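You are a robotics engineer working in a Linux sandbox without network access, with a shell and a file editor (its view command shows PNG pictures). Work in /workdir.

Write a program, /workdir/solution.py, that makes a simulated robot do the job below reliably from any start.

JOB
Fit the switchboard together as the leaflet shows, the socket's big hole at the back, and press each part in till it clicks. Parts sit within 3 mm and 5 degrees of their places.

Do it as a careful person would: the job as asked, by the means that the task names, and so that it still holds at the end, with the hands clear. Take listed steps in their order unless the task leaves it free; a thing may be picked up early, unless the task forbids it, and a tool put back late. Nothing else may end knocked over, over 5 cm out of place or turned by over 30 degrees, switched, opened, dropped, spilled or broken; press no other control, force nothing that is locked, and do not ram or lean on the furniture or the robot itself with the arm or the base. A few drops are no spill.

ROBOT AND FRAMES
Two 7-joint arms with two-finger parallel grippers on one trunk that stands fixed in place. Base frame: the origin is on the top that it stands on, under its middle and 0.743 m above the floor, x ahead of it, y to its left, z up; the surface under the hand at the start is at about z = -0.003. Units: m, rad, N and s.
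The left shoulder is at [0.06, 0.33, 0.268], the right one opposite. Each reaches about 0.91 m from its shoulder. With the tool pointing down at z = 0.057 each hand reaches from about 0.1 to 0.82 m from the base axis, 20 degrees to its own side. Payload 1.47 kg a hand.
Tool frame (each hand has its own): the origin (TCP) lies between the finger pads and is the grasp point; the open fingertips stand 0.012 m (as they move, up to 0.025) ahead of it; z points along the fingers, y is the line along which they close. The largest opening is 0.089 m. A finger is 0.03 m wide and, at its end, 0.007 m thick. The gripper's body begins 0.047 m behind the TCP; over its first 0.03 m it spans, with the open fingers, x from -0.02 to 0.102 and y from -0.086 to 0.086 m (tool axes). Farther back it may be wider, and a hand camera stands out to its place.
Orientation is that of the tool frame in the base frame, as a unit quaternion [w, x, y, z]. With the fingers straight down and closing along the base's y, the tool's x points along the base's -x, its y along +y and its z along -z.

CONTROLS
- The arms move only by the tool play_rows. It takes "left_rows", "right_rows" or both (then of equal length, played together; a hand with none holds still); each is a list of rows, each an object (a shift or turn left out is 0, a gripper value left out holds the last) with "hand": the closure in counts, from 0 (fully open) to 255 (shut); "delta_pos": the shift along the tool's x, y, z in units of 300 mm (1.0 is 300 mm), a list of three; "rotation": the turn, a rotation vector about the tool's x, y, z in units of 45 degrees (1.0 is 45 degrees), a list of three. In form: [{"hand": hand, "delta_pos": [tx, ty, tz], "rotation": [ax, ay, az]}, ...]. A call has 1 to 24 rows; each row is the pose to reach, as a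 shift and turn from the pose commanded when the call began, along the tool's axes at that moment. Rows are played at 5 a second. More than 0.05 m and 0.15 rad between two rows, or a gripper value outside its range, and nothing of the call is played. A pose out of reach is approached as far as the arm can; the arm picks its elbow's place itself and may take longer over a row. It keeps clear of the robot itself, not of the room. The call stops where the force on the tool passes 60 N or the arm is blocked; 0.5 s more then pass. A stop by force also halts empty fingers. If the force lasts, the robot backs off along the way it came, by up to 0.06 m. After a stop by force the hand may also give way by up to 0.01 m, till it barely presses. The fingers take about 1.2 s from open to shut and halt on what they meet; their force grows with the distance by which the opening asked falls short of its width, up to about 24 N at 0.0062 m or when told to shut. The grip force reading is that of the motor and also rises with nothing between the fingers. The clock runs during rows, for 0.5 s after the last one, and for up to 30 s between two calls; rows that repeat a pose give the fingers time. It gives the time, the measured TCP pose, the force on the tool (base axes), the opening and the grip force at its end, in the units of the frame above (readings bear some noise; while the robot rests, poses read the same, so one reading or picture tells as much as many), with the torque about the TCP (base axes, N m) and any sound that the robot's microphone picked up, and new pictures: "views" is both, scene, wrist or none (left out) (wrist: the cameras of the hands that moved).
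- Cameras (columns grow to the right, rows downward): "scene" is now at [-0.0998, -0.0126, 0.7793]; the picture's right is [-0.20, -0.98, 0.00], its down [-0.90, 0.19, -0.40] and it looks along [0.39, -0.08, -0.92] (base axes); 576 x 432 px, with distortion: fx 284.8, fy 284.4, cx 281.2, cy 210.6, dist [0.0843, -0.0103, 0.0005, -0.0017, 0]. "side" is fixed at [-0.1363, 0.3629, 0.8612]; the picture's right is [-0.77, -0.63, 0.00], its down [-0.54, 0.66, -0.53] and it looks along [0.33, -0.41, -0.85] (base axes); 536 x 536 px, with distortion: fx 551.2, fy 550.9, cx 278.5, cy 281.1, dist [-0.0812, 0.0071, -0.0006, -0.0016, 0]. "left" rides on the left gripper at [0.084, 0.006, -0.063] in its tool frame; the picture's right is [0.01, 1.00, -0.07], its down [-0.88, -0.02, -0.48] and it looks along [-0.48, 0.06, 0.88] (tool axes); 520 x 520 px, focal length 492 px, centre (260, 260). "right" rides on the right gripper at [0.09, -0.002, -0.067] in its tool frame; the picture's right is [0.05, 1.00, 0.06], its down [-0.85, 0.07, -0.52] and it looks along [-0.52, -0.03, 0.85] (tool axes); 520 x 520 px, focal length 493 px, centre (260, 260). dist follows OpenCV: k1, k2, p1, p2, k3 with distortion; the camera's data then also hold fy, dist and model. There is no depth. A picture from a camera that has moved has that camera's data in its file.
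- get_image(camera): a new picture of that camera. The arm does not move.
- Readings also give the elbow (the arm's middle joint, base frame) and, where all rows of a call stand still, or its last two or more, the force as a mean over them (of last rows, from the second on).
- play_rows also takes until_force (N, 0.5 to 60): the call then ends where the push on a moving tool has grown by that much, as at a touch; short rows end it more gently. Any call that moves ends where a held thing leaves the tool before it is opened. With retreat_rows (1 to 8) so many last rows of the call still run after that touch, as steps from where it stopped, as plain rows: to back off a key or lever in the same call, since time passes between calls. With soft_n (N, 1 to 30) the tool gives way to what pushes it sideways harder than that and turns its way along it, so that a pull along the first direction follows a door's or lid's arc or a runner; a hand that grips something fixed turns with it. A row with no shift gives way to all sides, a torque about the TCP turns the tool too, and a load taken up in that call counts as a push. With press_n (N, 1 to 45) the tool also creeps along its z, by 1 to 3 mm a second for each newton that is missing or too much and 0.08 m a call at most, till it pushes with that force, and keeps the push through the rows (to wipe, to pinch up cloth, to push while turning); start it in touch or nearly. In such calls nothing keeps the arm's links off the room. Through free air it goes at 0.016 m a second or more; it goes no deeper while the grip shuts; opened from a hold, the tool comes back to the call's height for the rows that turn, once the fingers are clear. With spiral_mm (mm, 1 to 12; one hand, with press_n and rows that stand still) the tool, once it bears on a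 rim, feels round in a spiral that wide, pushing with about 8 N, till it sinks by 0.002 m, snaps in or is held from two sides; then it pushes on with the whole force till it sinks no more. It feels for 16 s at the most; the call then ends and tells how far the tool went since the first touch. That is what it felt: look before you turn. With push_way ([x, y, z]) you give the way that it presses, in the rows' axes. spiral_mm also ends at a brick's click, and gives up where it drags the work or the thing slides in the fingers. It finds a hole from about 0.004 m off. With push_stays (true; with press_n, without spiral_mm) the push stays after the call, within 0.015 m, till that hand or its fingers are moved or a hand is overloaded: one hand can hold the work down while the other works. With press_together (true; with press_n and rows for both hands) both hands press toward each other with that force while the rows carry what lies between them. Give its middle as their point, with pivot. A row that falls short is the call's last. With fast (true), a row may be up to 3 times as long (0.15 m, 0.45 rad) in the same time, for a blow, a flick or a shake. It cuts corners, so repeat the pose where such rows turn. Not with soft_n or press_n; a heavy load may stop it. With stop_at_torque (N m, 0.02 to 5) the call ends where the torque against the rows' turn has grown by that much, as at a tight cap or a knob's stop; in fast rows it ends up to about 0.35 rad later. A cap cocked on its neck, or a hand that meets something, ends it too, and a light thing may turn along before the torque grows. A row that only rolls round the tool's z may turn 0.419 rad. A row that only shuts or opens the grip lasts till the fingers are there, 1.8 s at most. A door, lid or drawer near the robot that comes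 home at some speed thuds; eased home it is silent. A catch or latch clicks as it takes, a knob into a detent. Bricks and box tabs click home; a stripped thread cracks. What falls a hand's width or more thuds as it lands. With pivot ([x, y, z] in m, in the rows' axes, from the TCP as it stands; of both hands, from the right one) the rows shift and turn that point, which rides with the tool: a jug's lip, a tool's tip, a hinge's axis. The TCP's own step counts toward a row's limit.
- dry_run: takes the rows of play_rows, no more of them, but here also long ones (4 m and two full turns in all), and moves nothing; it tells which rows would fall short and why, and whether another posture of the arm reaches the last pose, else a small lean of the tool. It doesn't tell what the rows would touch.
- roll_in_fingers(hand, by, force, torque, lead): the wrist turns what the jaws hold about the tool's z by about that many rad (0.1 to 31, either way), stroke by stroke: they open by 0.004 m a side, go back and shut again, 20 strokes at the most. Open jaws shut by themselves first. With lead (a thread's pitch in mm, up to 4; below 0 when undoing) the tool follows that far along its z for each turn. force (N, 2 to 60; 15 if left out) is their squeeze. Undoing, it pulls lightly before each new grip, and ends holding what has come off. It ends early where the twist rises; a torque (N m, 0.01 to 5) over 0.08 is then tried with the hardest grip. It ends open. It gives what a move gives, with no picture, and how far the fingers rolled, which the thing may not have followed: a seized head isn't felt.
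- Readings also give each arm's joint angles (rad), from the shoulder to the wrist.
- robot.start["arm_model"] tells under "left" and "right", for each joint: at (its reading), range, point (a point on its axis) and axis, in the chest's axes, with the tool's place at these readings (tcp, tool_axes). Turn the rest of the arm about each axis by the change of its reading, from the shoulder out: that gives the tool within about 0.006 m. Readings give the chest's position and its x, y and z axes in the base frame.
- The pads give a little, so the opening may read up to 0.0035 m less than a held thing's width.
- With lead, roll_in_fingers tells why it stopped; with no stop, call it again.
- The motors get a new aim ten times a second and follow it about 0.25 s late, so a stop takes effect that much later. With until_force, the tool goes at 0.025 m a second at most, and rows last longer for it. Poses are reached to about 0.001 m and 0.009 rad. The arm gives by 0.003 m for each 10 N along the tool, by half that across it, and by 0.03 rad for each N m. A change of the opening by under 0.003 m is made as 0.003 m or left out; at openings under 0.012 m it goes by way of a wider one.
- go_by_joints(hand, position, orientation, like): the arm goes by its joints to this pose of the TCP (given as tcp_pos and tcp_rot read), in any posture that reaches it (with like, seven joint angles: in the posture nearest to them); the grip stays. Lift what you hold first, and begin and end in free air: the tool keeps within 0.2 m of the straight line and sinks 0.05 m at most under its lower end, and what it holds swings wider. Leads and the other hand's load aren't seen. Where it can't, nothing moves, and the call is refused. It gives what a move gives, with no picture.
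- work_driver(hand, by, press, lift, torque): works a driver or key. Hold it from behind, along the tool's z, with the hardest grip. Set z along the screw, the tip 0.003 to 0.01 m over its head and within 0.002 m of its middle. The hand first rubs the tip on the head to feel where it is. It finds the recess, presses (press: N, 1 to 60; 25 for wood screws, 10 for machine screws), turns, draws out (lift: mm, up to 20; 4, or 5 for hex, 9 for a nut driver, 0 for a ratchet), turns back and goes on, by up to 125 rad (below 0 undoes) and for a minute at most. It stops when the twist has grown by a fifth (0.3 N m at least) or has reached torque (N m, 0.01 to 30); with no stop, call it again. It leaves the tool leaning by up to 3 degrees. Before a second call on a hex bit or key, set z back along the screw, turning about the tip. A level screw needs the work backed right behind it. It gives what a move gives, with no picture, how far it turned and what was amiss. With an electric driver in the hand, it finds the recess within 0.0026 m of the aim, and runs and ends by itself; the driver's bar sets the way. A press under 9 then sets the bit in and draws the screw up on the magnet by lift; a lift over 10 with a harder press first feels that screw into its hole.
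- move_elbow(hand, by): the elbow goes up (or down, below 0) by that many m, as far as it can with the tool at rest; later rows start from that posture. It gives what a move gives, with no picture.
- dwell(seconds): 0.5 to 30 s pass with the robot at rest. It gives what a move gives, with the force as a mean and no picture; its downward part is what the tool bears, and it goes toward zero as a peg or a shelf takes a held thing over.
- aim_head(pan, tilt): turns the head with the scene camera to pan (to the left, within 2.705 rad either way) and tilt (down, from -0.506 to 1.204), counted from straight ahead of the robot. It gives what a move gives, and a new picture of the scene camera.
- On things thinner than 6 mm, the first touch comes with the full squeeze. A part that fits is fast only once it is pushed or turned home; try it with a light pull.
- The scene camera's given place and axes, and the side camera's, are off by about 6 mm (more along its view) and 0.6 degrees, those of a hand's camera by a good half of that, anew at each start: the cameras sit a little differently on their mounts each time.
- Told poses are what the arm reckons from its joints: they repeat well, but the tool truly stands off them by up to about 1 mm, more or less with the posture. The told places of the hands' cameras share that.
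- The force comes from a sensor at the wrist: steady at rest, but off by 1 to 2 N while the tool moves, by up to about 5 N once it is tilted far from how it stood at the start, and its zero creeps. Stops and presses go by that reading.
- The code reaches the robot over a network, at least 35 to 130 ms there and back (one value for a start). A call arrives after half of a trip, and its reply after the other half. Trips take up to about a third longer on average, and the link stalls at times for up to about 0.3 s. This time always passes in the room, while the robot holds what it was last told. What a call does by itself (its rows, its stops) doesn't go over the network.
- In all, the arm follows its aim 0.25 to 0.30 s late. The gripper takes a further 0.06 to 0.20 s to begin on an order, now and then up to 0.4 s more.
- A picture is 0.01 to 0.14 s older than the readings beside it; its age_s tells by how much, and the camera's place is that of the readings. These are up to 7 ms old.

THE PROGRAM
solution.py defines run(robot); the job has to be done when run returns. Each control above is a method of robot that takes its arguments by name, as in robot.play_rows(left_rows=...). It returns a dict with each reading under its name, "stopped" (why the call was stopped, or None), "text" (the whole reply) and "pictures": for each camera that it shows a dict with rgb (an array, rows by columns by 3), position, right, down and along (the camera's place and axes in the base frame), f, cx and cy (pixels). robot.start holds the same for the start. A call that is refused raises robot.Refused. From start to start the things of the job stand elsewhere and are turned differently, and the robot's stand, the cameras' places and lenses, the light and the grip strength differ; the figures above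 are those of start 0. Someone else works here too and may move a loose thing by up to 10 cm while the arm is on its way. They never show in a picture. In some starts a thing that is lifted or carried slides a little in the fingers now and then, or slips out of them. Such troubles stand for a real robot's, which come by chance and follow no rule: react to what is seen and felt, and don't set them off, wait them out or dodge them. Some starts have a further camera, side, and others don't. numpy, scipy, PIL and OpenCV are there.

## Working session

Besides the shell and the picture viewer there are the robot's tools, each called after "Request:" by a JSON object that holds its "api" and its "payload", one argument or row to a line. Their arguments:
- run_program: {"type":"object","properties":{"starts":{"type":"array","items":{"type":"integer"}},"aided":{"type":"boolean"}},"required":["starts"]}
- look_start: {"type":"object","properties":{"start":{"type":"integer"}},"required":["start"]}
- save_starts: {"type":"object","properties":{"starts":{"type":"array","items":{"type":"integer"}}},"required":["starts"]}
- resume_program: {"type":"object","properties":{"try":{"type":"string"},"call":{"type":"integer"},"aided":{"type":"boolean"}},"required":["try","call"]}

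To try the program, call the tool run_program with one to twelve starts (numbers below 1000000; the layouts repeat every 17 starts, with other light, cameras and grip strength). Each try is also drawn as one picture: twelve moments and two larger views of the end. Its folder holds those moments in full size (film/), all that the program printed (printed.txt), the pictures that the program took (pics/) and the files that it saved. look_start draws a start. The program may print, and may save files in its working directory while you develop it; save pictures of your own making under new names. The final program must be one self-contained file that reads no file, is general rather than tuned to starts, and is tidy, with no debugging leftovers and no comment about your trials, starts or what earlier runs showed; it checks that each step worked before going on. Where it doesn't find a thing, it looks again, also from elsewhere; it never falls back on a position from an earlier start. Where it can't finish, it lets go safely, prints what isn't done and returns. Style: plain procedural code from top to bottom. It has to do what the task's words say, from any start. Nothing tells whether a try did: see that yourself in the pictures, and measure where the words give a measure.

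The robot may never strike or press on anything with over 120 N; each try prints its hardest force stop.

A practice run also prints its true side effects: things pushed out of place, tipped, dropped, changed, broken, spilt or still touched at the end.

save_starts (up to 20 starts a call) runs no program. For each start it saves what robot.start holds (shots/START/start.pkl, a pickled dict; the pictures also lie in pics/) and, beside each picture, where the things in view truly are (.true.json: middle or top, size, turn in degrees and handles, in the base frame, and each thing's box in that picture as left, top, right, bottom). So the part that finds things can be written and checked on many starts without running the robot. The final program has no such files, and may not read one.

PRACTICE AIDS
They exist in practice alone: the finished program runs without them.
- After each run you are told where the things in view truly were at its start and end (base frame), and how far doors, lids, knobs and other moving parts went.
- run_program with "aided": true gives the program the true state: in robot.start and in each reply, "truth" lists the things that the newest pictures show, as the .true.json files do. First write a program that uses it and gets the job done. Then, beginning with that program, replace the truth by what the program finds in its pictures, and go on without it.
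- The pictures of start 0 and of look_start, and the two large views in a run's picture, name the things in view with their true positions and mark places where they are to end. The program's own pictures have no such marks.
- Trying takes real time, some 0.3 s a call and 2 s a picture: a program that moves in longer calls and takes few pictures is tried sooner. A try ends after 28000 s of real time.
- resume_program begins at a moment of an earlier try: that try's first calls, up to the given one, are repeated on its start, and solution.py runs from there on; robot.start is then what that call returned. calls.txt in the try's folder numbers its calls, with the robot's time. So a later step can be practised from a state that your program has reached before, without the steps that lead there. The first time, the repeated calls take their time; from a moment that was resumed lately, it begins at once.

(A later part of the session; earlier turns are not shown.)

View /workdir/v/sc0.png

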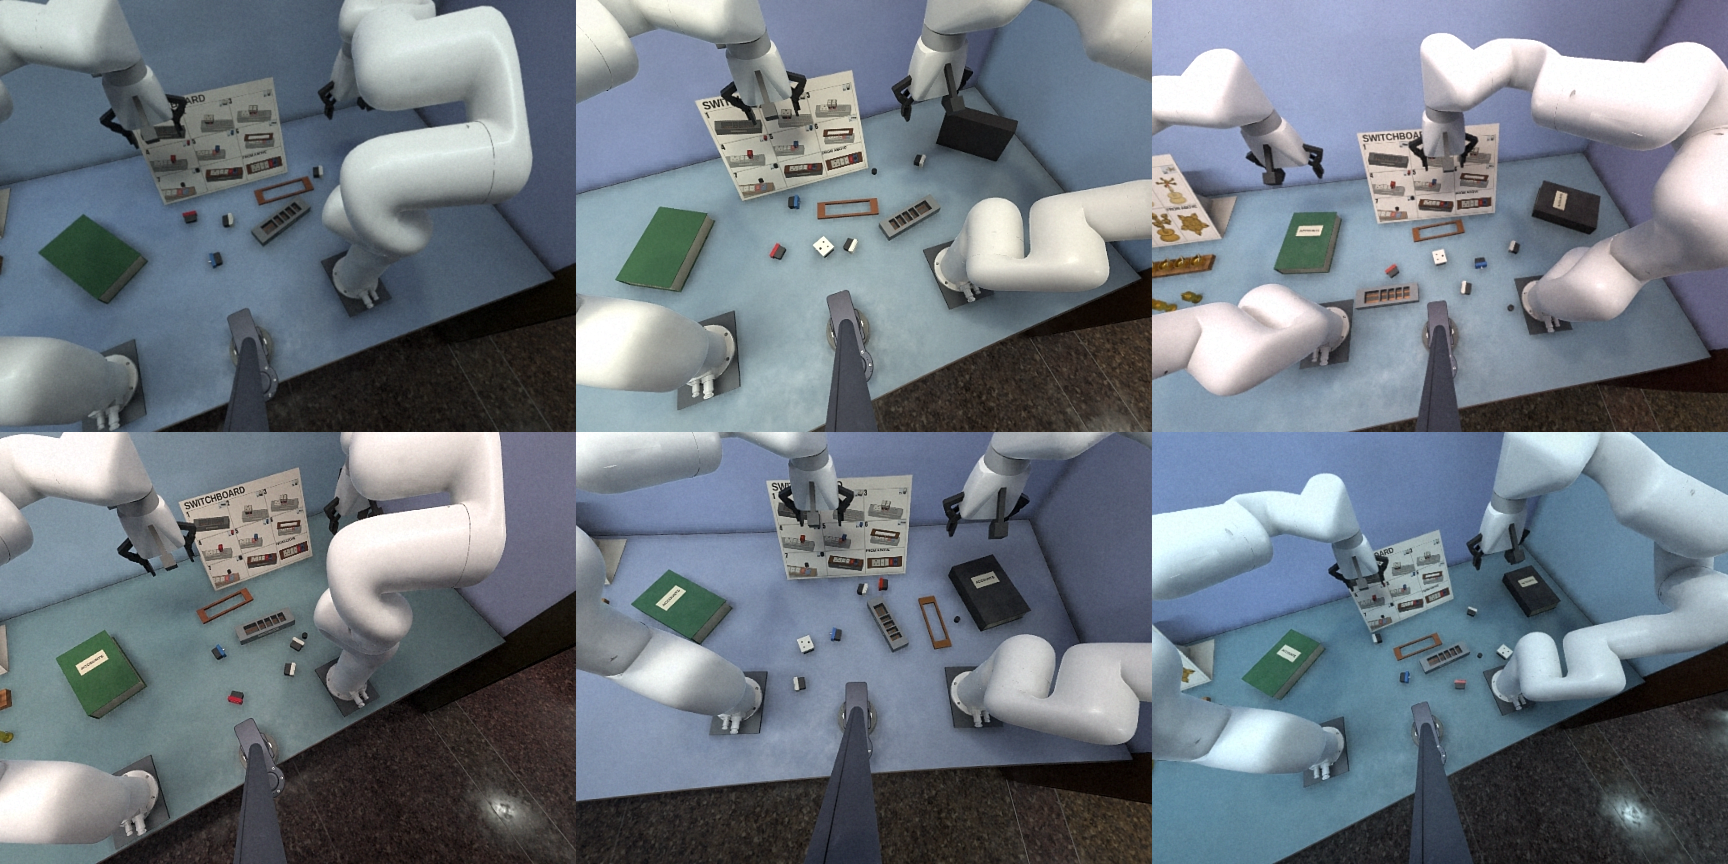

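View /workdir/v/sc1.png

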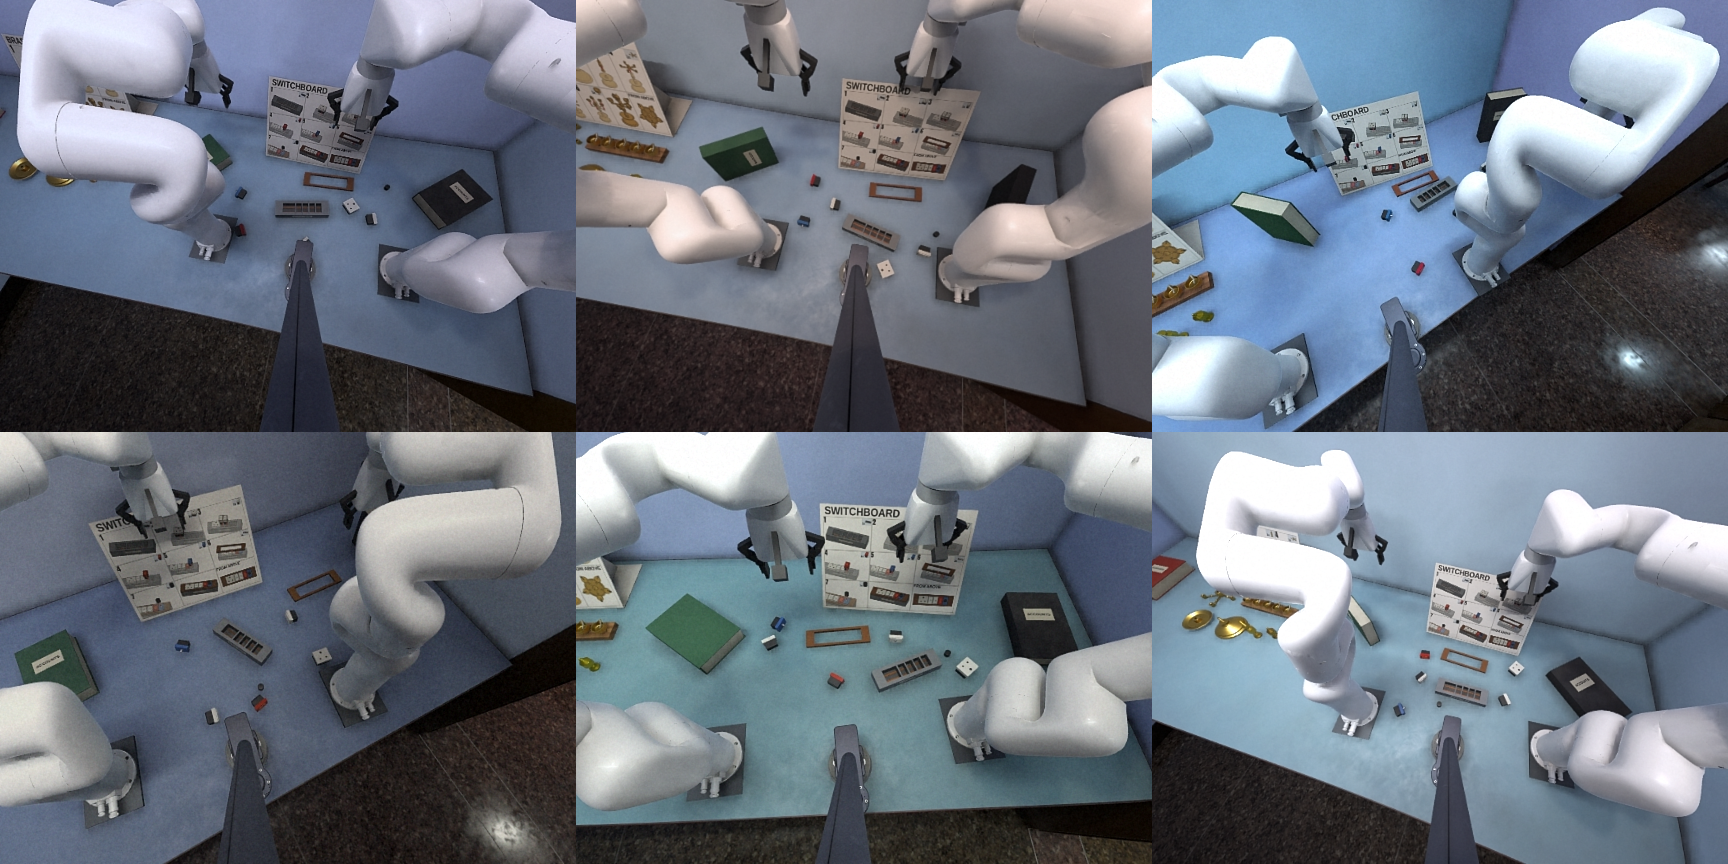

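View /workdir/v/sc2.png

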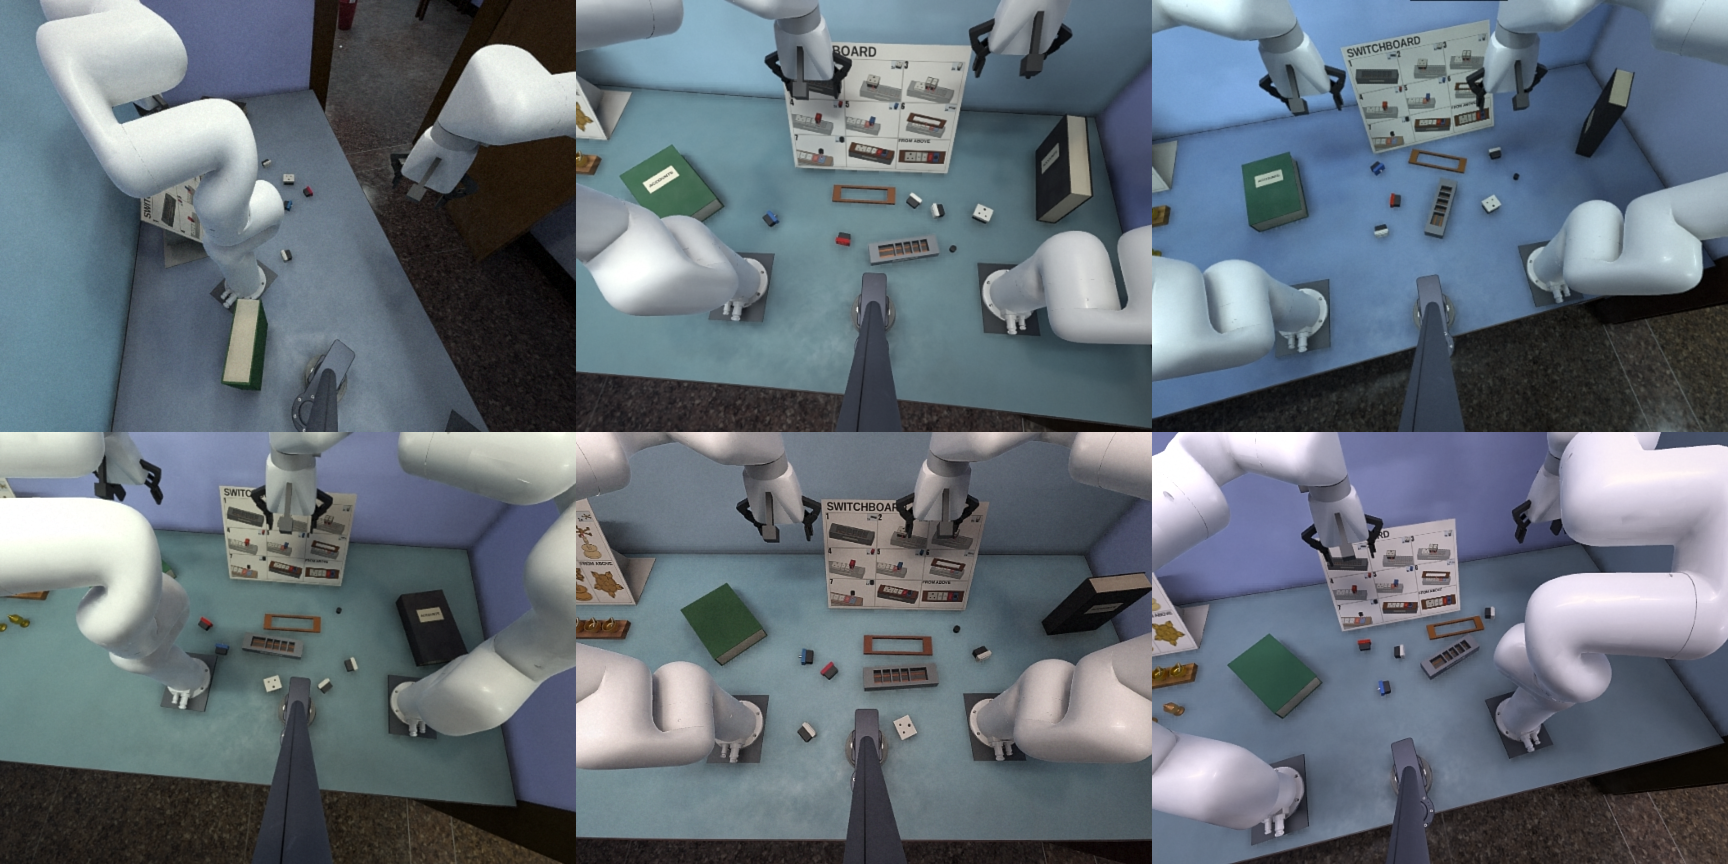

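```bash
cd /workdir; python3 -c "
import cv2,numpy as np
L=[(3,'right'),(7,'right'),(11,'right'),(12,'right'),(16,'right'),(2,'left')]
ims=[cv2.imread(f'shots/{s}/pics/000_{c}.png')[::-1,::-1] for s,c in L]
cv2.imwrite(f'v/a.png',np.vstack([np.hstack(ims[:3]),np.hstack(ims[3:])]))
"
```

```text
(no output)
```

View /workdir/v/a.png

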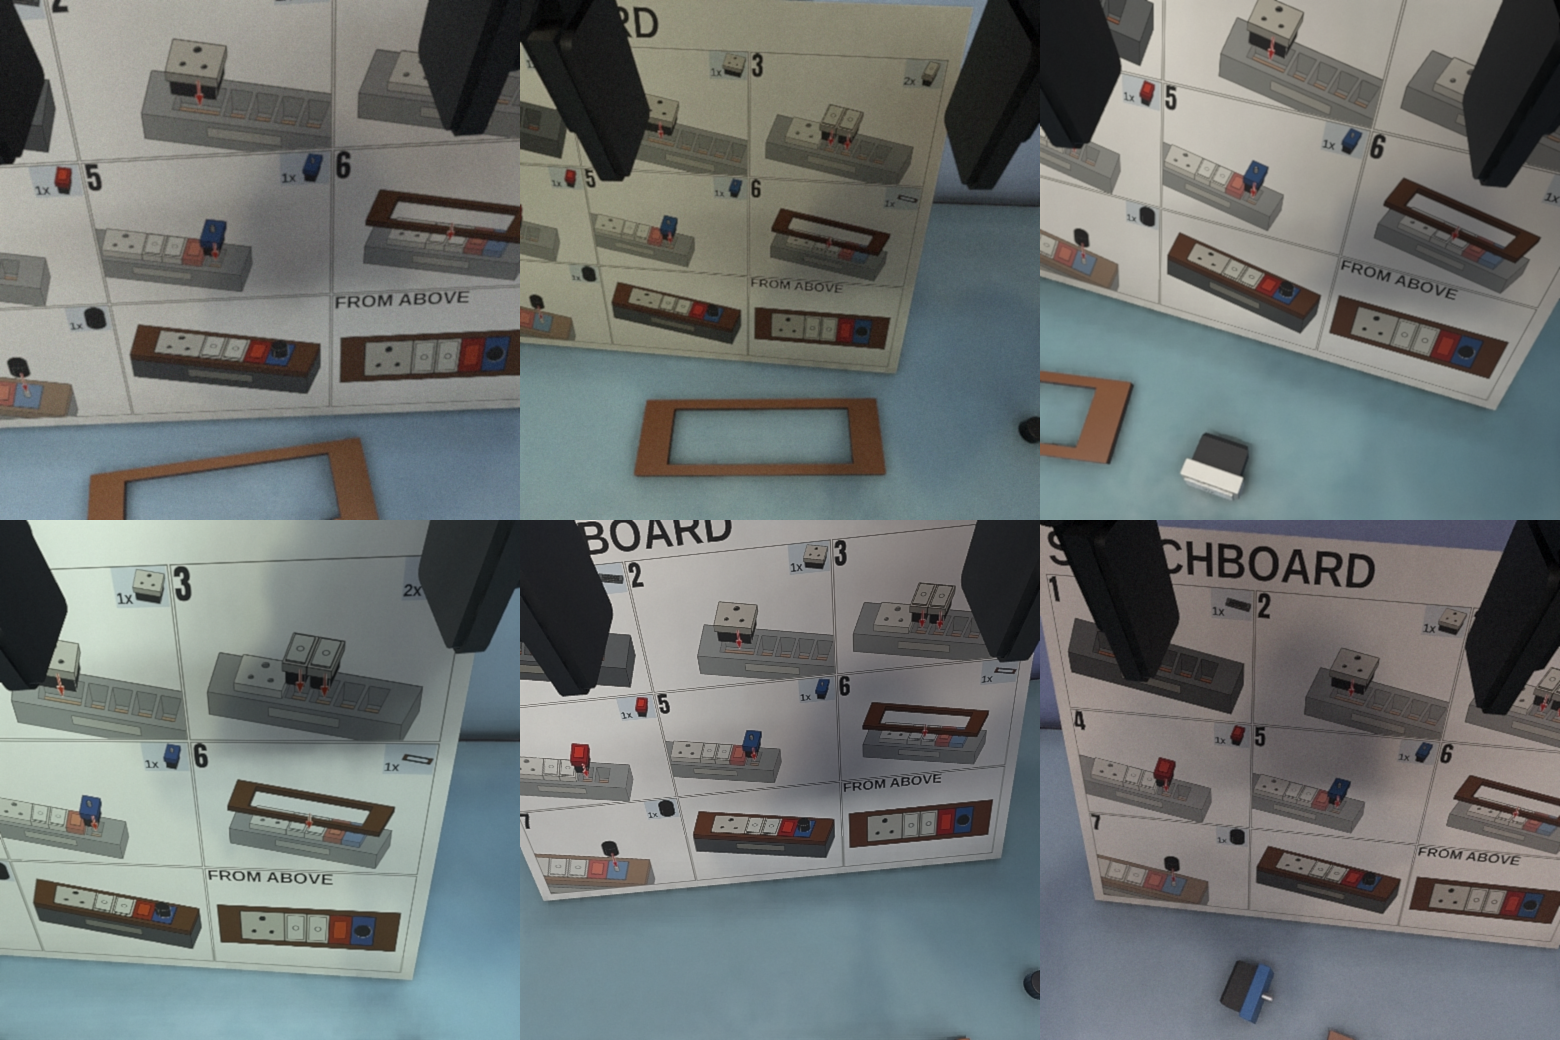

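```bash
cd /workdir; cat > solution.py <<'EOF'
import numpy as np, os, sys, time, pickle
from scipy.spatial.transform import Rotation as Rot

S = {}
def pose(h):
    r = S['r']; q = r[h+'_tcp_rot']
    return np.array(r[h+'_tcp_pos']), Rot.from_quat([q[1],q[2],q[3],q[0]]).as_matrix()
def down(yaw, tilt=0):
    return Rot.from_euler('z', yaw).as_matrix() @ np.diag([-1.,1,-1]) @ Rot.from_euler('y', tilt).as_matrix()
def move(robot,h,p,R,**kw):
    for k in range(4):
        p0,R0 = pose(h)
        d = R0.T@(np.array(p)-p0); w = Rot.from_matrix(R0.T@R).as_rotvec()
        n = int(max(np.linalg.norm(d)/0.04, np.linalg.norm(w)/0.13))+1
        rows=[dict(delta_pos=list(d*(i+1)/n/0.3), rotation=list(w*(i+1)/n/(np.pi/4))) for i in range(min(n,24))]
        S['r']=robot.play_rows(**{h+'_rows':rows}, **kw)
        if n<=24 or S['r']['stopped']: break
    print(h,np.round(p,3),S['r'][h+'_tcp_pos'],S['r']['stopped'],S['r'][h+'_joint angles'])
def run(robot):
    print(os.getcwd(), os.listdir('.'), os.cpu_count(), sys.version)
    S['r']=robot.start
    print(robot.start.get('truth'))
    h='right'
    move(robot,h,[0.3,-0.12,0.28],down(0))
    print(S['r']['text']); print(list(S['r'].keys()))
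    def look(tgt,dist,yaw,tilt):
        R=down(yaw,tilt); c=np.array([0.09,0,-0.067]); a=np.array([-0.62,0,0.78])
        p=np.array(tgt)-R@(c+a*dist)
        move(robot,h,p,R)
        r=robot.get_image(camera=h)
        return r
    r=look([0.183,-0.093,0.03],0.25,0,0.5)
    print(r['text']); print(list(r.keys()))
    look([0.183,-0.093,0.03],0.25,0,0.0)
    look([0.183,-0.093,0.03],0.2,0.8,0.2)
    look([0.183,-0.093,0.03],0.2,1.57,0.2)
    look([0.183,-0.093,0.03],0.25,2.4,0.2)
    look([0.183,-0.093,0.03],0.25,3.1,0.0)
    look([0.046,-0.096,0.02],0.2,2.4,0.0)
    look([0.2,-0.2,0.02],0.25,1.57,0.0)
    look([0.254,-0.33,0.01],0.18,1.57,0.2)
    look([0.254,-0.33,0.01],0.18,0.4,0.2)
    look([0.338,-0.273,0.01],0.18,0.4,0.2)
    look([0.287,-0.093,0.0],0.25,0,0.0)
    look([0.287,-0.093,0.0],0.2,1.2,0.0)
    look([0.204,0.102,0.01],0.18,0.8,0.2)
    look([0.248,0.171,0.01],0.18,0.8,0.2)
    look([0.248,0.171,0.01],0.18,1.6,0.0)
    look([0.248,0.171,0.01],0.18,3.0,0.2)
    r=robot.dry_run(right_rows=[dict(delta_pos=[0,0,-0.3]),dict(delta_pos=[-0.8,0.5,-0.3]),dict(delta_pos=[3,0,0])])
    print(r)
EOF
```

```text
(no output)
```

Request:
{"api": "run_program", "payload": {
  "starts": [0],
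  "aided": true
}}

```text
start 0: the program ran to its end; ended at 29 s after 36 calls; force stops 0; side effects: none; picture: runs/002_start0/film.png
truly, at the start (base frame, m): switchboard back middle [0.183, -0.093, 0.014], turned 93.0 degrees; socket module middle [0.046, -0.096, 0.013], turned -156.0 degrees; switch module middle [0.039, 0.151, 0.009], turned 133.0 degrees; switch module middle [0.254, -0.33, 0.009], turned 23.0 degrees; pilot light module middle [0.204, 0.102, 0.008], turned -133.0 degrees; dimmer module middle [0.248, 0.171, 0.009], turned -90.0 degrees; cover plate middle [0.287, -0.093, 0.002], turned -92.0 degrees; dimmer knob middle [0.338, -0.273, 0.005], turned -95.0 degrees; switchboard leaflet middle [0.509, -0.1, 0.132], turned -92.0 degrees; green ledger middle [0.355, 0.419, 0.021], turned -50.0 degrees
truly, at the end (base frame, m): switchboard back middle [0.183, -0.093, 0.014], turned 93.0 degrees; socket module middle [0.046, -0.096, 0.013], turned -156.0 degrees; switch module middle [0.039, 0.151, 0.009], turned 133.0 degrees; switch module middle [0.254, -0.33, 0.009], turned 23.0 degrees; pilot light module middle [0.204, 0.102, 0.008], turned -133.0 degrees; dimmer module middle [0.248, 0.171, 0.009], turned -90.0 degrees; cover plate middle [0.287, -0.093, 0.002], turned -92.0 degrees; dimmer knob middle [0.338, -0.273, 0.005], turned -95.0 degrees; switchboard leaflet middle [0.509, -0.1, 0.132], turned -92.0 degrees; green ledger middle [0.355, 0.419, 0.021], turned -50.0 degrees
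[0.222, -0.0922, 0.1281] None [2.302, -1.419, -1.168, 2.698, -1.148, 1.599, -1.243]
right [ 0.275 -0.125  0.089] [0.275, -0.1251, 0.0881] None [2.173, -1.625, -1.316, 2.695, -1.361, 1.733, -2.609]
right [0.199 0.097 0.086] [0.2085, 0.0703, 0.0874] None [3.042, -1.436, -1.459, 2.112, -1.23, 1.66, -1.958]
right [0.243 0.166 0.086] [0.2086, 0.0698, 0.0875] None [3.039, -1.438, -1.457, 2.115, -1.232, 1.658, -1.96]
right [0.249 0.149 0.083] [0.2204, 0.0877, 0.0868] None [3.06, -1.087, -1.627, 2.096, -1.047, 1.356, -2.253]
right [0.255 0.17  0.086] [0.2219, 0.0882, 0.0864] None [3.061, -1.124, -1.611, 2.089, -1.075, 1.386, -2.25]
{'stopped': None, 'text': 'right hand would fall short: row 1, 2, 3 (row 1: the arm would meet the other arm; short by 0.09 m and 0.0 rad; another posture of the arm reaches the last pose)', 'right hand would fall short': 'row 1, 2, 3 (row 1: the arm would meet the other arm; short by 0.09 m and 0.0 rad; another posture of the arm reaches the last pose)', 'truth': [{'name': 'switchboard back', 'centre': [0.183, -0.093, 0.014], 'size': [0.2, 0.059, 0.034], 'yaw': 93.0, 'tilt': 0, 'foot_top_z': [-0.003, 0.031]}, {'name': 'socket module', 'centre': [0.046, -0.096, 0.013], 'size': [0.049, 0.042, 0.032], 'yaw': -156.0, 'tilt': 0, 'foot_top_z': [-0.003, 0.029]}, {'name': 'switch module', 'centre': [0.039, 0.151, 0.009], 'size': [0.024, 0.042, 0.034], 'yaw': 133.0, 'tilt': 83, 'foot_top_z': [-0.006, 0.023]}, {'name': 'switch module', 'centre': [0.254, -0.33, 0.009], 'size': [0.024, 0.042, 0.034], 'yaw': 23.0, 'tilt': 83, 'foot_top_z': [-0.006, 0.023]}, {'name': 'pilot light module', 'centre': [0.204, 0.102, 0.008], 'size': [0.024, 0.042, 0.033], 'yaw': -133.0, 'tilt': 83, 'foot_top_z': [-0.006, 0.023]}, {'name': 'dimmer module', 'centre': [0.248, 0.171, 0.009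], 'size': [0.024, 0.042, 0.04], 'yaw': -90.0, 'tilt': 83, 'foot_top_z': [-0.006, 0.024]}, {'name': 'cover plate', 'centre': [0.287, -0.093, 0.002], 'size': [0.2, 0.059, 0.009], 'yaw': -92.0, 'tilt': 0, 'foot_top_z': [-0.003, 0.007]}, {'name': 'dimmer knob', 'centre': [0.338, -0.273, 0.005], 'size': [0.019, 0.019, 0.016], 'yaw': -95.0, 'tilt': 0, 'foot_top_z': [-0.003, 0.013]}, {'name': 'switchboard leaflet', 'centre': [0.509, -0.1, 0.132], 'size': [0.426, 0.195, 0.269], 'yaw': -92.0, 'tilt': 0, 'foot_top_z': [-0.003, 0.266]}, {'name': 'green ledger', 'centre': [0.355, 0.419, 0.021], 'size': [0.153, 0.209, 0.048], 'yaw': -50.0, 'tilt': 180, 'foot_top_z': [-0.003, 0.045]}], 'pictures': {}}
```

```bash
cd /workdir; ls runs/002_start0 runs/002_start0/pics | head -40 | tr '\n' ' '; cut -c1-420 runs/002_start0/printed.txt | head -45; head -5 runs/002_start0/calls.txt; python3 -c "
import cv2,numpy as np,glob
fs=sorted(glob.glob('runs/002_start0/pics/*_right.png'))[1:]
print(len(fs))
ims=[cv2.imread(f)[::-1,::-1] for f in fs]
ims+= [ims[0]*0]*3
for k in range(3):
    I=ims[6*k:6*k+6]
    cv2.imwrite(f'v/a{k}.png',np.vstack([np.hstack(I[:3]),np.hstack(I[3:])]))
"
```

```text
runs/002_start0: calls.txt film film.png pics printed.txt solution.py  runs/002_start0/pics: 000_left.json 000_left.png 000_right.json 000_right.png 000_scene.json 000_scene.png 000_side.json 000_side.png 003_right.json 003_right.png 005_right.json 005_right.png 008_right.json 008_right.png 010_right.json 010_right.png 012_right.json 012_right.png 014_right.json 014_right.png 017_right.json 017_right.png 019_right.json 019_right.png 021_right.json 021_right.png 023_right.json 023_right.png 026_right.json 026_right.png 028_right.json /workdir/runs/002_start0 ['.link', 'solution.py', 'printed.txt', 'pics']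 2 3.13.15 (main, Aug  5 2026, 12:25:43) [GCC 15.3.0]
[{'name': 'switchboard back', 'centre': [0.183, -0.093, 0.014], 'size': [0.2, 0.059, 0.034], 'yaw': 93.0, 'tilt': 0, 'foot_top_z': [-0.003, 0.031]}, {'name': 'socket module', 'centre': [0.046, -0.096, 0.013], 'size': [0.049, 0.042, 0.032], 'yaw': -156.0, 'tilt': 0, 'foot_top_z': [-0.003, 0.029]}, {'name': 'switch module', 'centre': [0.039, 0.151, 0.009], 'size': [0.024, 0.042, 0.034], 'yaw': 133.0, 'tilt': 83, 'foot_
right [ 0.3  -0.12  0.28] [0.2998, -0.1203, 0.2799] None [1.164, -0.59, -0.354, 2.389, -0.201, 1.319, -2.22]
time: 1.6
left_tcp_pos: [0.3753, 0.111, 0.3135]
left_tcp_rot: [-0.001, -0.001, 1.0, 0.001]
left_ft_force: [0.0, 0.0, 0.1]
left_torque: [0.0, 0.0, 0.0]
left_finger_gap: 0.0888
left_finger_force: 0.1
left_joint angles: [0.871, -0.332, -0.225, 2.121, -0.075, 1.347, -2.464]
left_elbow: [0.039, 0.374, 0.5619]
right_tcp_pos: [0.2998, -0.1203, 0.2799]
right_tcp_rot: [0.0, 0.002, 1.0, -0.001]
right_ft_force: [0.2, -0.1, 0.0]
right_torque: [0.03, 0.02, -0.01]
right_finger_gap: 0.0888
right_finger_force: 0.1
right_joint angles: [1.164, -0.59, -0.354, 2.389, -0.201, 1.319, -2.22]
right_elbow: [0.0279, -0.45, 0.5389]
right joints allow a turn about the tool's z of: [6.283, -1.92]
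chest position: [-0.0, -0.0001, 0.2678]
chest axes: [[1.0, 0.0, 0.0], [0.0, 1.0, 0.0], [0.0, 0.0, 1.0]]
head pan, tilt: [-0.206, 1.157]
['stopped', 'text', 'time', 'left_tcp_pos', 'left_tcp_rot', 'left_ft_force', 'left_torque', 'left_finger_gap', 'left_finger_force', 'left_joint angles', 'left_elbow', 'right_tcp_pos', 'right_tcp_rot', 'right_ft_force', 'right_torque', 'right_finger_gap', 'right_finger_force', 'right_joint angles', 'right_elbow', "right joints allow a turn about the tool's z of", 'chest position', 'chest axes', 'head pan, tilt', 'trut
right [ 0.187 -0.093  0.173] [0.1873, -0.0938, 0.1727] None [1.335, -0.4, -0.52, 2.566, 0.192, 1.265, -2.349]
taken
['stopped', 'text', 'taken', 'truth', 'pictures']
right [ 0.118 -0.093  0.158] [0.1182, -0.0931, 0.1589] None [1.335, -0.771, 0.0, 2.882, -0.007, 1.028, -1.805]
right [ 0.172 -0.104  0.124] [0.1724, -0.1038, 0.1239] None [1.443, -0.485, -0.389, 2.763, -0.129, 1.025, -2.754]
right [ 0.183 -0.109  0.124] [0.182, -0.1084, 0.1235] None [2.035, -0.702, -0.892, 2.733, -0.625, 1.201, -3.06]
right [ 0.211 -0.119  0.168] [0.2069, -0.1169, 0.1618] None [2.915, -2.023, -0.887, 2.595, -1.197, 2.503, -3.061]
right [ 0.248 -0.096  0.158] [0.2061, -0.1167, 0.163] None [2.916, -2.016, -0.887, 2.594, -1.192, 2.501, -3.058]
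right [ 0.071 -0.119  0.109] [0.071, -0.1208, 0.1095] None [2.73, -1.854, -1.133, 2.929, -1.197, 1.944, -3.023]
right [ 0.2   -0.265  0.148] [0.1031, -0.1557, 0.1181] stopped in row 4 (right hand): the arm was blocked (upper arm on something outside); the commanded pose is now the measured one [2.412, -1.841, -1.023, 3.009, -1.061, 1.916, -3.058]
right [ 0.254 -0.337  0.086] [0.1088, -0.1642, 0.1151] stopped in row 2 (right hand): the arm was blocked (upper arm on something outside); the commanded pose is now the measured one [2.388, -1.848, -1.019, 3.019, -1.058, 1.948, -3.053]
right [ 0.248 -0.333  0.086] [0.1229, -0.181, 0.111] stopped in row 3 (right hand): the arm was blocked (upper arm on something outside); the commanded pose is now the measured one [2.255, -1.864, -1.018, 3.044, -1.04, 1.969, -3.002]
right [ 0.332 -0.276  0.086] [0.3324, -0.2736, 0.0871] None [1.756, -1.644, -1.318, 2.583, -1.244, 1.908, -2.307]
right [ 0.222 -0.093  0.128] [0.222, -0.0922, 0.1281] None [2.302, -1.419, -1.168, 2.698, -1.148, 1.599, -1.243]
right [ 0.275 -0.125  0.089] [0.275, -0.1251, 0.0881] None [2.173, -1.625, -1.316, 2.695, -1.361, 1.733, -2.609]
right [0.199 0.097 0.086] [0.2085, 0.0703, 0.0874] None [3.042, -1.436, -1.459, 2.112, -1.23, 1.66, -1.958]
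right [0.243 0.166 0.086] [0.2086, 0.0698, 0.0875] None [3.039, -1.438, -1.457, 2.115, -1.232, 1.658, -1.96]
right [0.249 0.149 0.083] [0.2204, 0.0877, 0.0868] None [3.06, -1.087, -1.627, 2.096, -1.047, 1.356, -2.253]
right [0.255 0.17  0.086] [0.2219, 0.0882, 0.0864] None [3.061, -1.124, -1.611, 2.089, -1.075, 1.386, -2.25]
{'stopped': None, 'text': 'right hand would fall short: row 1, 2, 3 (row 1: the arm would meet the other arm; short by 0.09 m and 0.0 rad; another posture of the arm reaches the last pose)', 'right hand would fall short': 'row 1, 2, 3 (row 1: the arm would meet the other arm; short by 0.09 m and 0.0 rad; another posture of the arm reaches the last pose)', 'truth': [{'name': 'switchboard back', 'centre': [0.183, -0.09
1 1.6 s play_rows
2 3.0 s play_rows
3 3.0 s get_image
4 4.4 s play_rows
5 4.5 s get_image
17
```

View /workdir/v/a0.png

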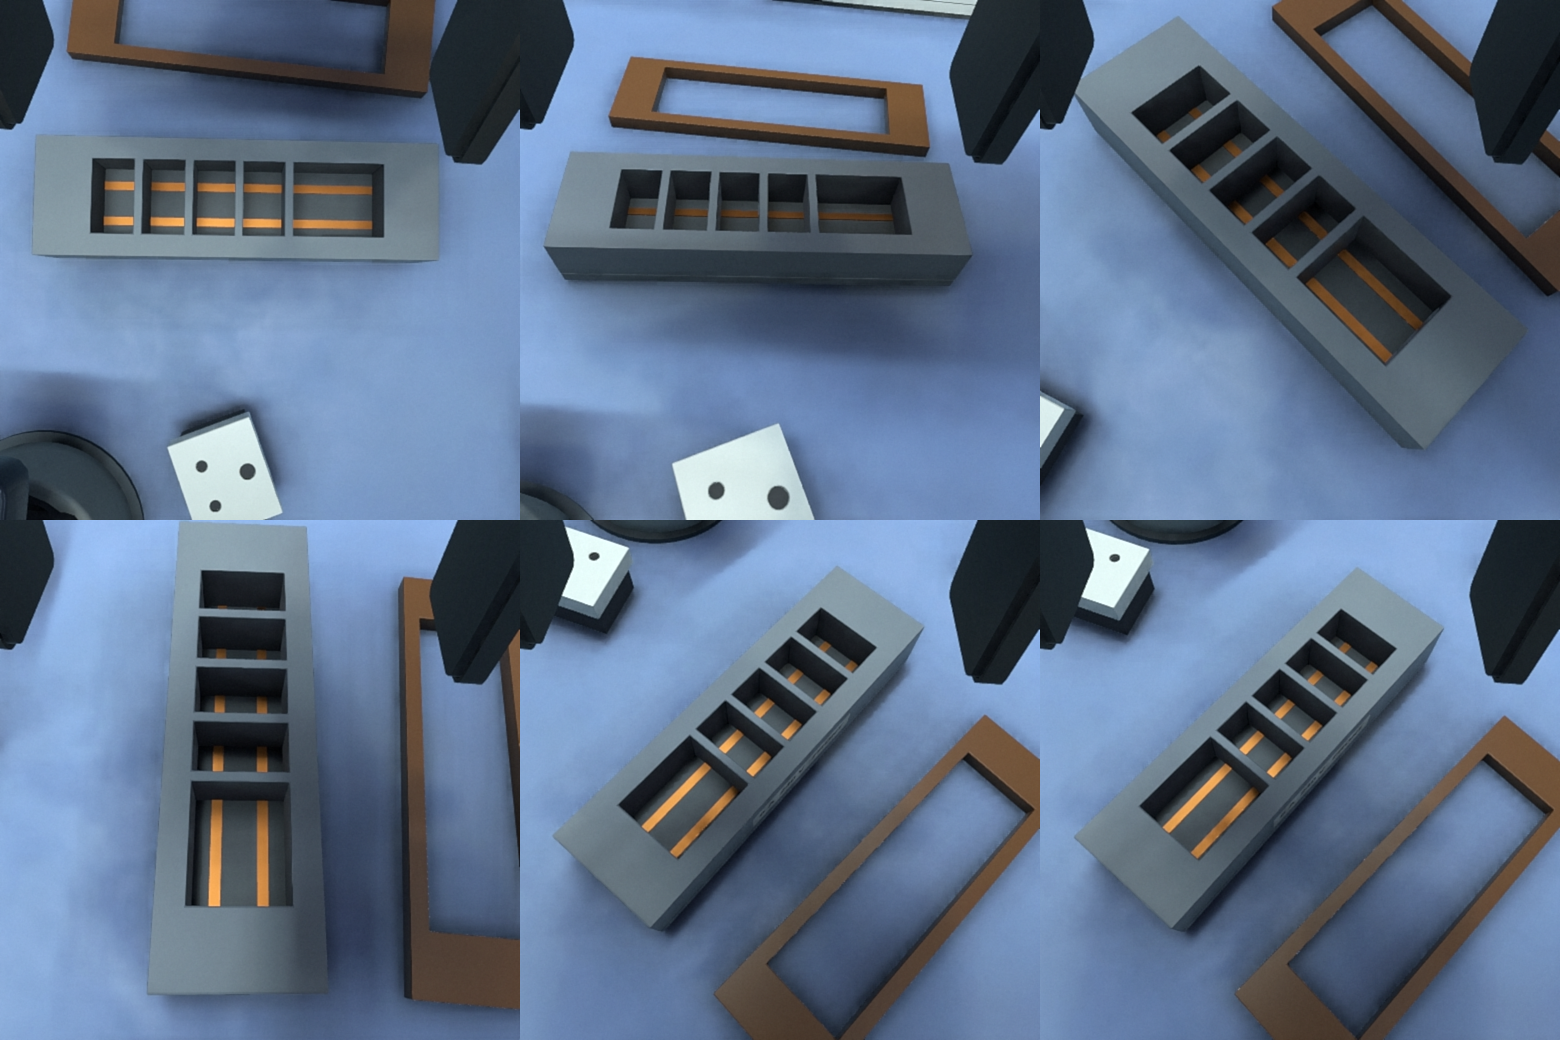

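View /workdir/v/a1.png

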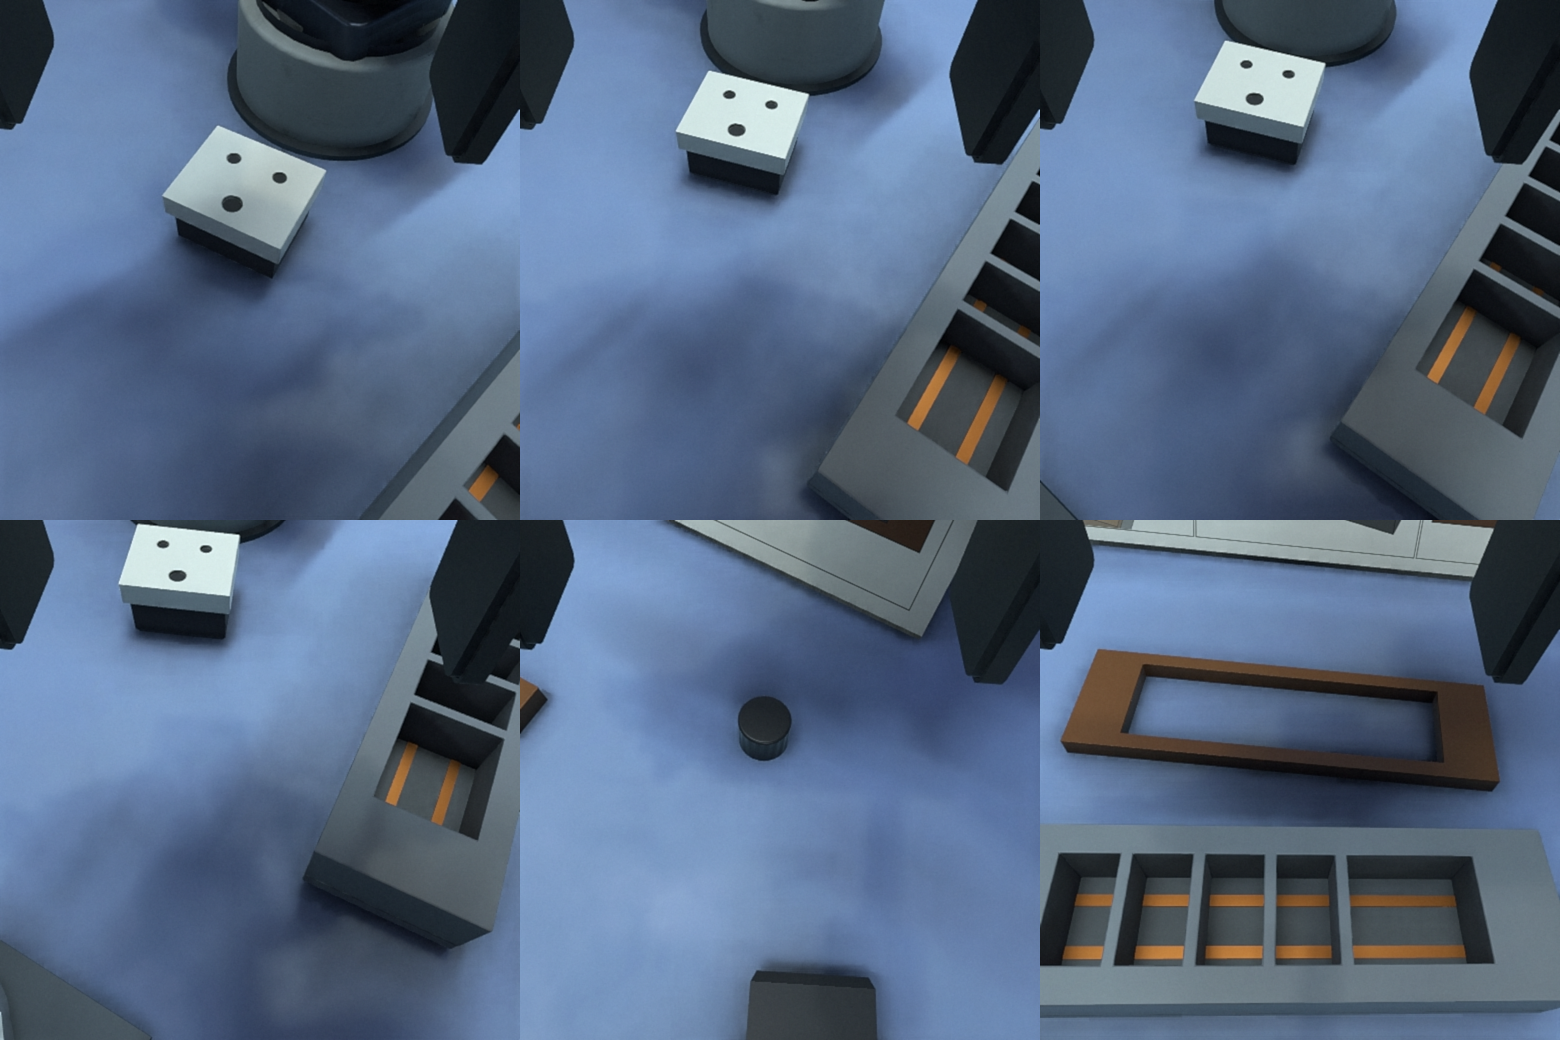

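```bash
mkdir -p /workdir/src && cd /workdir && cat > src/a_head.py <<'EOF'
"""Fit the switchboard together: socket, two switches, pilot light, dimmer, cover plate, knob."""
import itertools

import cv2
import numpy as np
from scipy import ndimage
from scipy.spatial.transform import Rotation

HANDS = ("left", "right")
OTHER = {"left": "right", "right": "left"}
X, Y, Z = np.eye(3)
MM = 0.001


# ---------------------------------------------------------------- frames

def unit(v):
    return v / np.maximum(np.linalg.norm(v, axis=-1, keepdims=True), 1e-12)


def frame(position=(0, 0, 0), turn=(0, 0, 0)):
    """The 4 x 4 pose with this position and rotation vector."""
    pose = np.eye(4)
    pose[:3, :3] = cv2.Rodrigues(np.array(turn, float))[0]
    pose[:3, 3] = position
    return pose


def inverse(pose):
    out = np.eye(4)
    out[:3, :3] = pose[:3, :3].T
    out[:3, 3] = -pose[:3, :3].T @ pose[:3, 3]
    return out


def carry(pose, points):
    """Points given in a pose's own frame, in the frame that the pose is given in."""
    return np.asarray(points) @ pose[:3, :3].T + pose[:3, 3]


def shifted(pose, shift):
    return frame(shift) @ pose


def turn_of(pose):
    return Rotation.from_matrix(pose[:3, :3]).as_rotvec()


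def heading(v):
    return np.arctan2(v[1], v[0])


def apart(a, b):
    """The distance and the angle between two poses."""
    step = inverse(a) @ b
    return np.linalg.norm(step[:3, 3]), np.linalg.norm(turn_of(step))


def between(a, b, share):
    step = inverse(a) @ b
    return a @ frame(share * step[:3, 3], share * turn_of(step))


def tool_down(position, yaw, lean=0.0):
    """Fingers down, the camera's side toward yaw; a positive lean raises the camera's side."""
    return frame(position, yaw * Z) @ frame(turn=np.pi * X) @ frame(turn=lean * Y)


EOF
cat > src/b_kin.py <<'EOF'
# ---------------------------------------------------------------- the arms' kinematics
# All is reckoned for the right arm; the left one is its mirror image at the same joint readings.

SHOULDER = np.array([0.06, -0.33, 0.2678])
JOINT_LOW = np.array([-3.054, -2.024, -3.054, -0.052, -3.054, -1.658, -3.054])
JOINT_HIGH = np.array([3.054, 2.059, 3.054, 3.159, 3.054, 3.106, 3.054])
LINKS = [frame(SHOULDER), frame(turn=-np.pi / 2 * X), frame([0, -0.293, 0], np.pi / 2 * X),
         frame([0.0525, 0, 0], np.pi / 2 * X), frame([0.0775, -0.3425, 0], np.pi / 2 * X),
         frame(turn=np.pi / 2 * X), frame([0.076, 0.097, 0], -np.pi / 2 * X)]
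TOOL_LENGTH = 0.1498
MIRROR = {"right": np.eye(4), "left": np.diag([1.0, -1, 1, 1])}


def about_z(angles):
    out = np.tile(np.eye(4), (len(angles), 1, 1))
    out[:, 0, 0] = out[:, 1, 1] = np.cos(angles)
    out[:, 1, 0] = np.sin(angles)
    out[:, 0, 1] = -out[:, 1, 0]
    return out


def link_frames(postures):
    """The frames of the right arm's seven links; the last one is the tool frame."""
    frames, pose = [], np.eye(4)
    for link, angles in zip(LINKS, np.atleast_2d(postures).T):
        pose = pose @ link @ about_z(angles)
        frames.append(pose)
    frames[-1] = pose @ frame(TOOL_LENGTH * Z)
    return frames


def tool_poses(hand, postures):
    return MIRROR[hand] @ link_frames(postures)[-1] @ MIRROR[hand]


def postures_for(hand, pose, spare=0.08):
    """The postures that reach a tool pose, sampled along the last joint."""
    flange = MIRROR[hand] @ pose @ MIRROR[hand] @ frame(-TOOL_LENGTH * Z)
    q7 = np.tile(np.arange(-3.0, 3.01, 0.04), 2)
    branch = np.repeat([1, -1], len(q7) // 2)
    sixth = flange @ about_z(-q7) @ inverse(LINKS[6])
    home = np.einsum("nji,nj->ni", sixth[:, :3, :3], SHOULDER - sixth[:, :3, 3])
    upper, fore = np.hypot(0.293, 0.0525), np.hypot(0.3425, 0.0775)
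    with np.errstate(invalid="ignore", divide="ignore"):
        q4 = (np.arccos((upper ** 2 + fore ** 2 - (home ** 2).sum(1)) / (2 * upper * fore))
              - np.arctan2(0.0525, 0.293) - np.arctan2(0.0775, 0.3425))
        across = -0.0525 * np.cos(q4) - 0.293 * np.sin(q4) - 0.0775
        along = -0.0525 * np.sin(q4) + 0.293 * np.cos(q4) - 0.3425
        q5 = np.arcsin(home[:, 2] / across)
    q5 = np.where(branch > 0, q5, np.pi - q5)
    q6 = np.arctan2(along, across * np.cos(q5)) - np.arctan2(home[:, 1], home[:, 0])
    third = sixth
    for link, angles in ((LINKS[5], q6), (LINKS[4], q5), (LINKS[3], q4)):
        third = third @ about_z(-angles) @ inverse(link)
    q1 = np.arctan2(third[:, 1, 2], third[:, 0, 2])
    q2 = np.arccos(np.clip(third[:, 2, 2], -1, 1))
    q3 = np.arctan2(third[:, 2, 1], -third[:, 2, 0])
    found = np.vstack([np.c_[q1, q2, q3, q4, q5, q6, q7], np.c_[q1 + np.pi, -q2, q3 + np.pi, q4, q5, q6, q7]])
    found = (found + np.pi) % (2 * np.pi) - np.pi
    return found[((found > JOINT_LOW + spare) & (found < JOINT_HIGH - spare)).all(1)]


EOF
cat > t1.py <<'EOF'
exec(open('src/a_head.py').read()+open('src/b_kin.py').read())
import pickle
np.set_printoptions(precision=4,suppress=True,linewidth=150)
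for s in (0,9,13):
    d=pickle.load(open(f'shots/{s}/start.pkl','rb'))
    for h in HANDS:
        m=d['arm_model'][h]; q=np.array(m['at'])
        print(h,q); 
        if s==0:
            for F,p,a in zip(link_frames(q),m['point'],m['axis']): print((MIRROR[h]@F[0])[:3,3]-[0,0,.2678],p,(MIRROR[h]@F[0])[:3,2],a)
        print(tool_poses(h,q)[0][:3,3],d[h+'_tcp_pos'])
EOF
python3 t1.py
```

```text
left [ 0.872  -0.3313 -0.2251  2.1197 -0.0747  1.3472 -2.4649]
[0.06 0.33 0.  ] [0.06, 0.33, 0.0] [0. 0. 1.] [0.0, 0.0, -1.0]
[0.06 0.33 0.  ] [0.06, 0.33, 0.0] [-0.7656 -0.6433  0.    ] [0.7656, 0.6433, 0.0]
[-0.0013  0.403   0.2771] [-0.0013, 0.4029, 0.2771] [-0.2092  0.249   0.9456] [0.2092, -0.249, -0.9456]
[0.0388 0.3734 0.2937] [0.0388, 0.3734, 0.2938] [ 0.6105  0.7887 -0.0726] [0.6105, 0.7887, -0.0726]
[0.1799 0.2929 0.605 ] [0.3164, 0.1584, 0.2927] [ 0.5425 -0.3496  0.7638] [-0.7608, 0.6094, 0.223]
[0.1799 0.2929 0.605 ] [0.3164, 0.1584, 0.2927] [-0.5657 -0.8243  0.0245] [0.6252, 0.7805, 0.0001]
[0.3888 0.1482 0.5591] [0.3757, 0.111, 0.1956] [ 0.7258 -0.5118 -0.4595] [0.001, -0.001, 1.0]
[0.3888 0.1482 0.8269] [0.3754, 0.1111, 0.3136]
right [ 1.1565 -0.3117 -0.6573  2.1473 -0.1976  1.2519 -2.552 ]
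[ 0.06 -0.33  0.  ] [0.06, -0.33, 0.0] [0. 0. 1.] [0.0, 0.0, 1.0]
[ 0.06 -0.33  0.  ] [0.06, -0.33, 0.0] [-0.9154  0.4026  0.    ] [-0.9154, 0.4025, 0.0]
[ 0.0238 -0.4123  0.2789] [0.0238, -0.4123, 0.2789] [-0.1235 -0.2807  0.9518] [-0.1235, -0.2808, 0.9518]
[ 0.0691 -0.389   0.2916] [0.0691, -0.389, 0.2917] [ 0.4906 -0.851  -0.1874] [-0.4906, 0.851, 0.1874]
[ 0.2493 -0.3509  0.5906] [0.3683, -0.2086, 0.2558] [0.6559 0.219  0.7224] [0.7905, 0.5252, -0.3152]
[ 0.2493 -0.3509  0.5906] [0.3683, -0.2086, 0.2558] [-0.3684  0.9282  0.0531] [-0.553, 0.8332, 0.0011]
[ 0.4861 -0.2548  0.5535] [0.4314, -0.1666, 0.1587] [ 0.8313  0.3544 -0.4283] [-0.0021, 0.0, -1.0]
[ 0.4861 -0.2548  0.8213] [0.4311, -0.1663, 0.277]
left [ 0.4981  0.1925  0.2454  1.6113 -0.0482  1.3413 -2.3914]
[ 0.4775 -0.032   0.3327] [0.4627, -0.0204, 0.2975]
right [-1.2133 -0.2665 -0.0309  2.0895 -0.0078  1.3179  1.8977]
[ 0.1869 -0.7222  0.8013] [0.1873, -0.71, 0.3072]
left [-1.2685 -0.2611  0.0157  1.9572  0.004   1.4464  1.8874]
[0.1962 0.7359 0.709 ] [0.1864, 0.7099, 0.352]
right [ 0.7875  0.0717  0.0693  1.6596 -0.0047  1.4102 -2.2846]
[0.4104 0.0715 0.4102] [0.3887, 0.0468, 0.3316]
```

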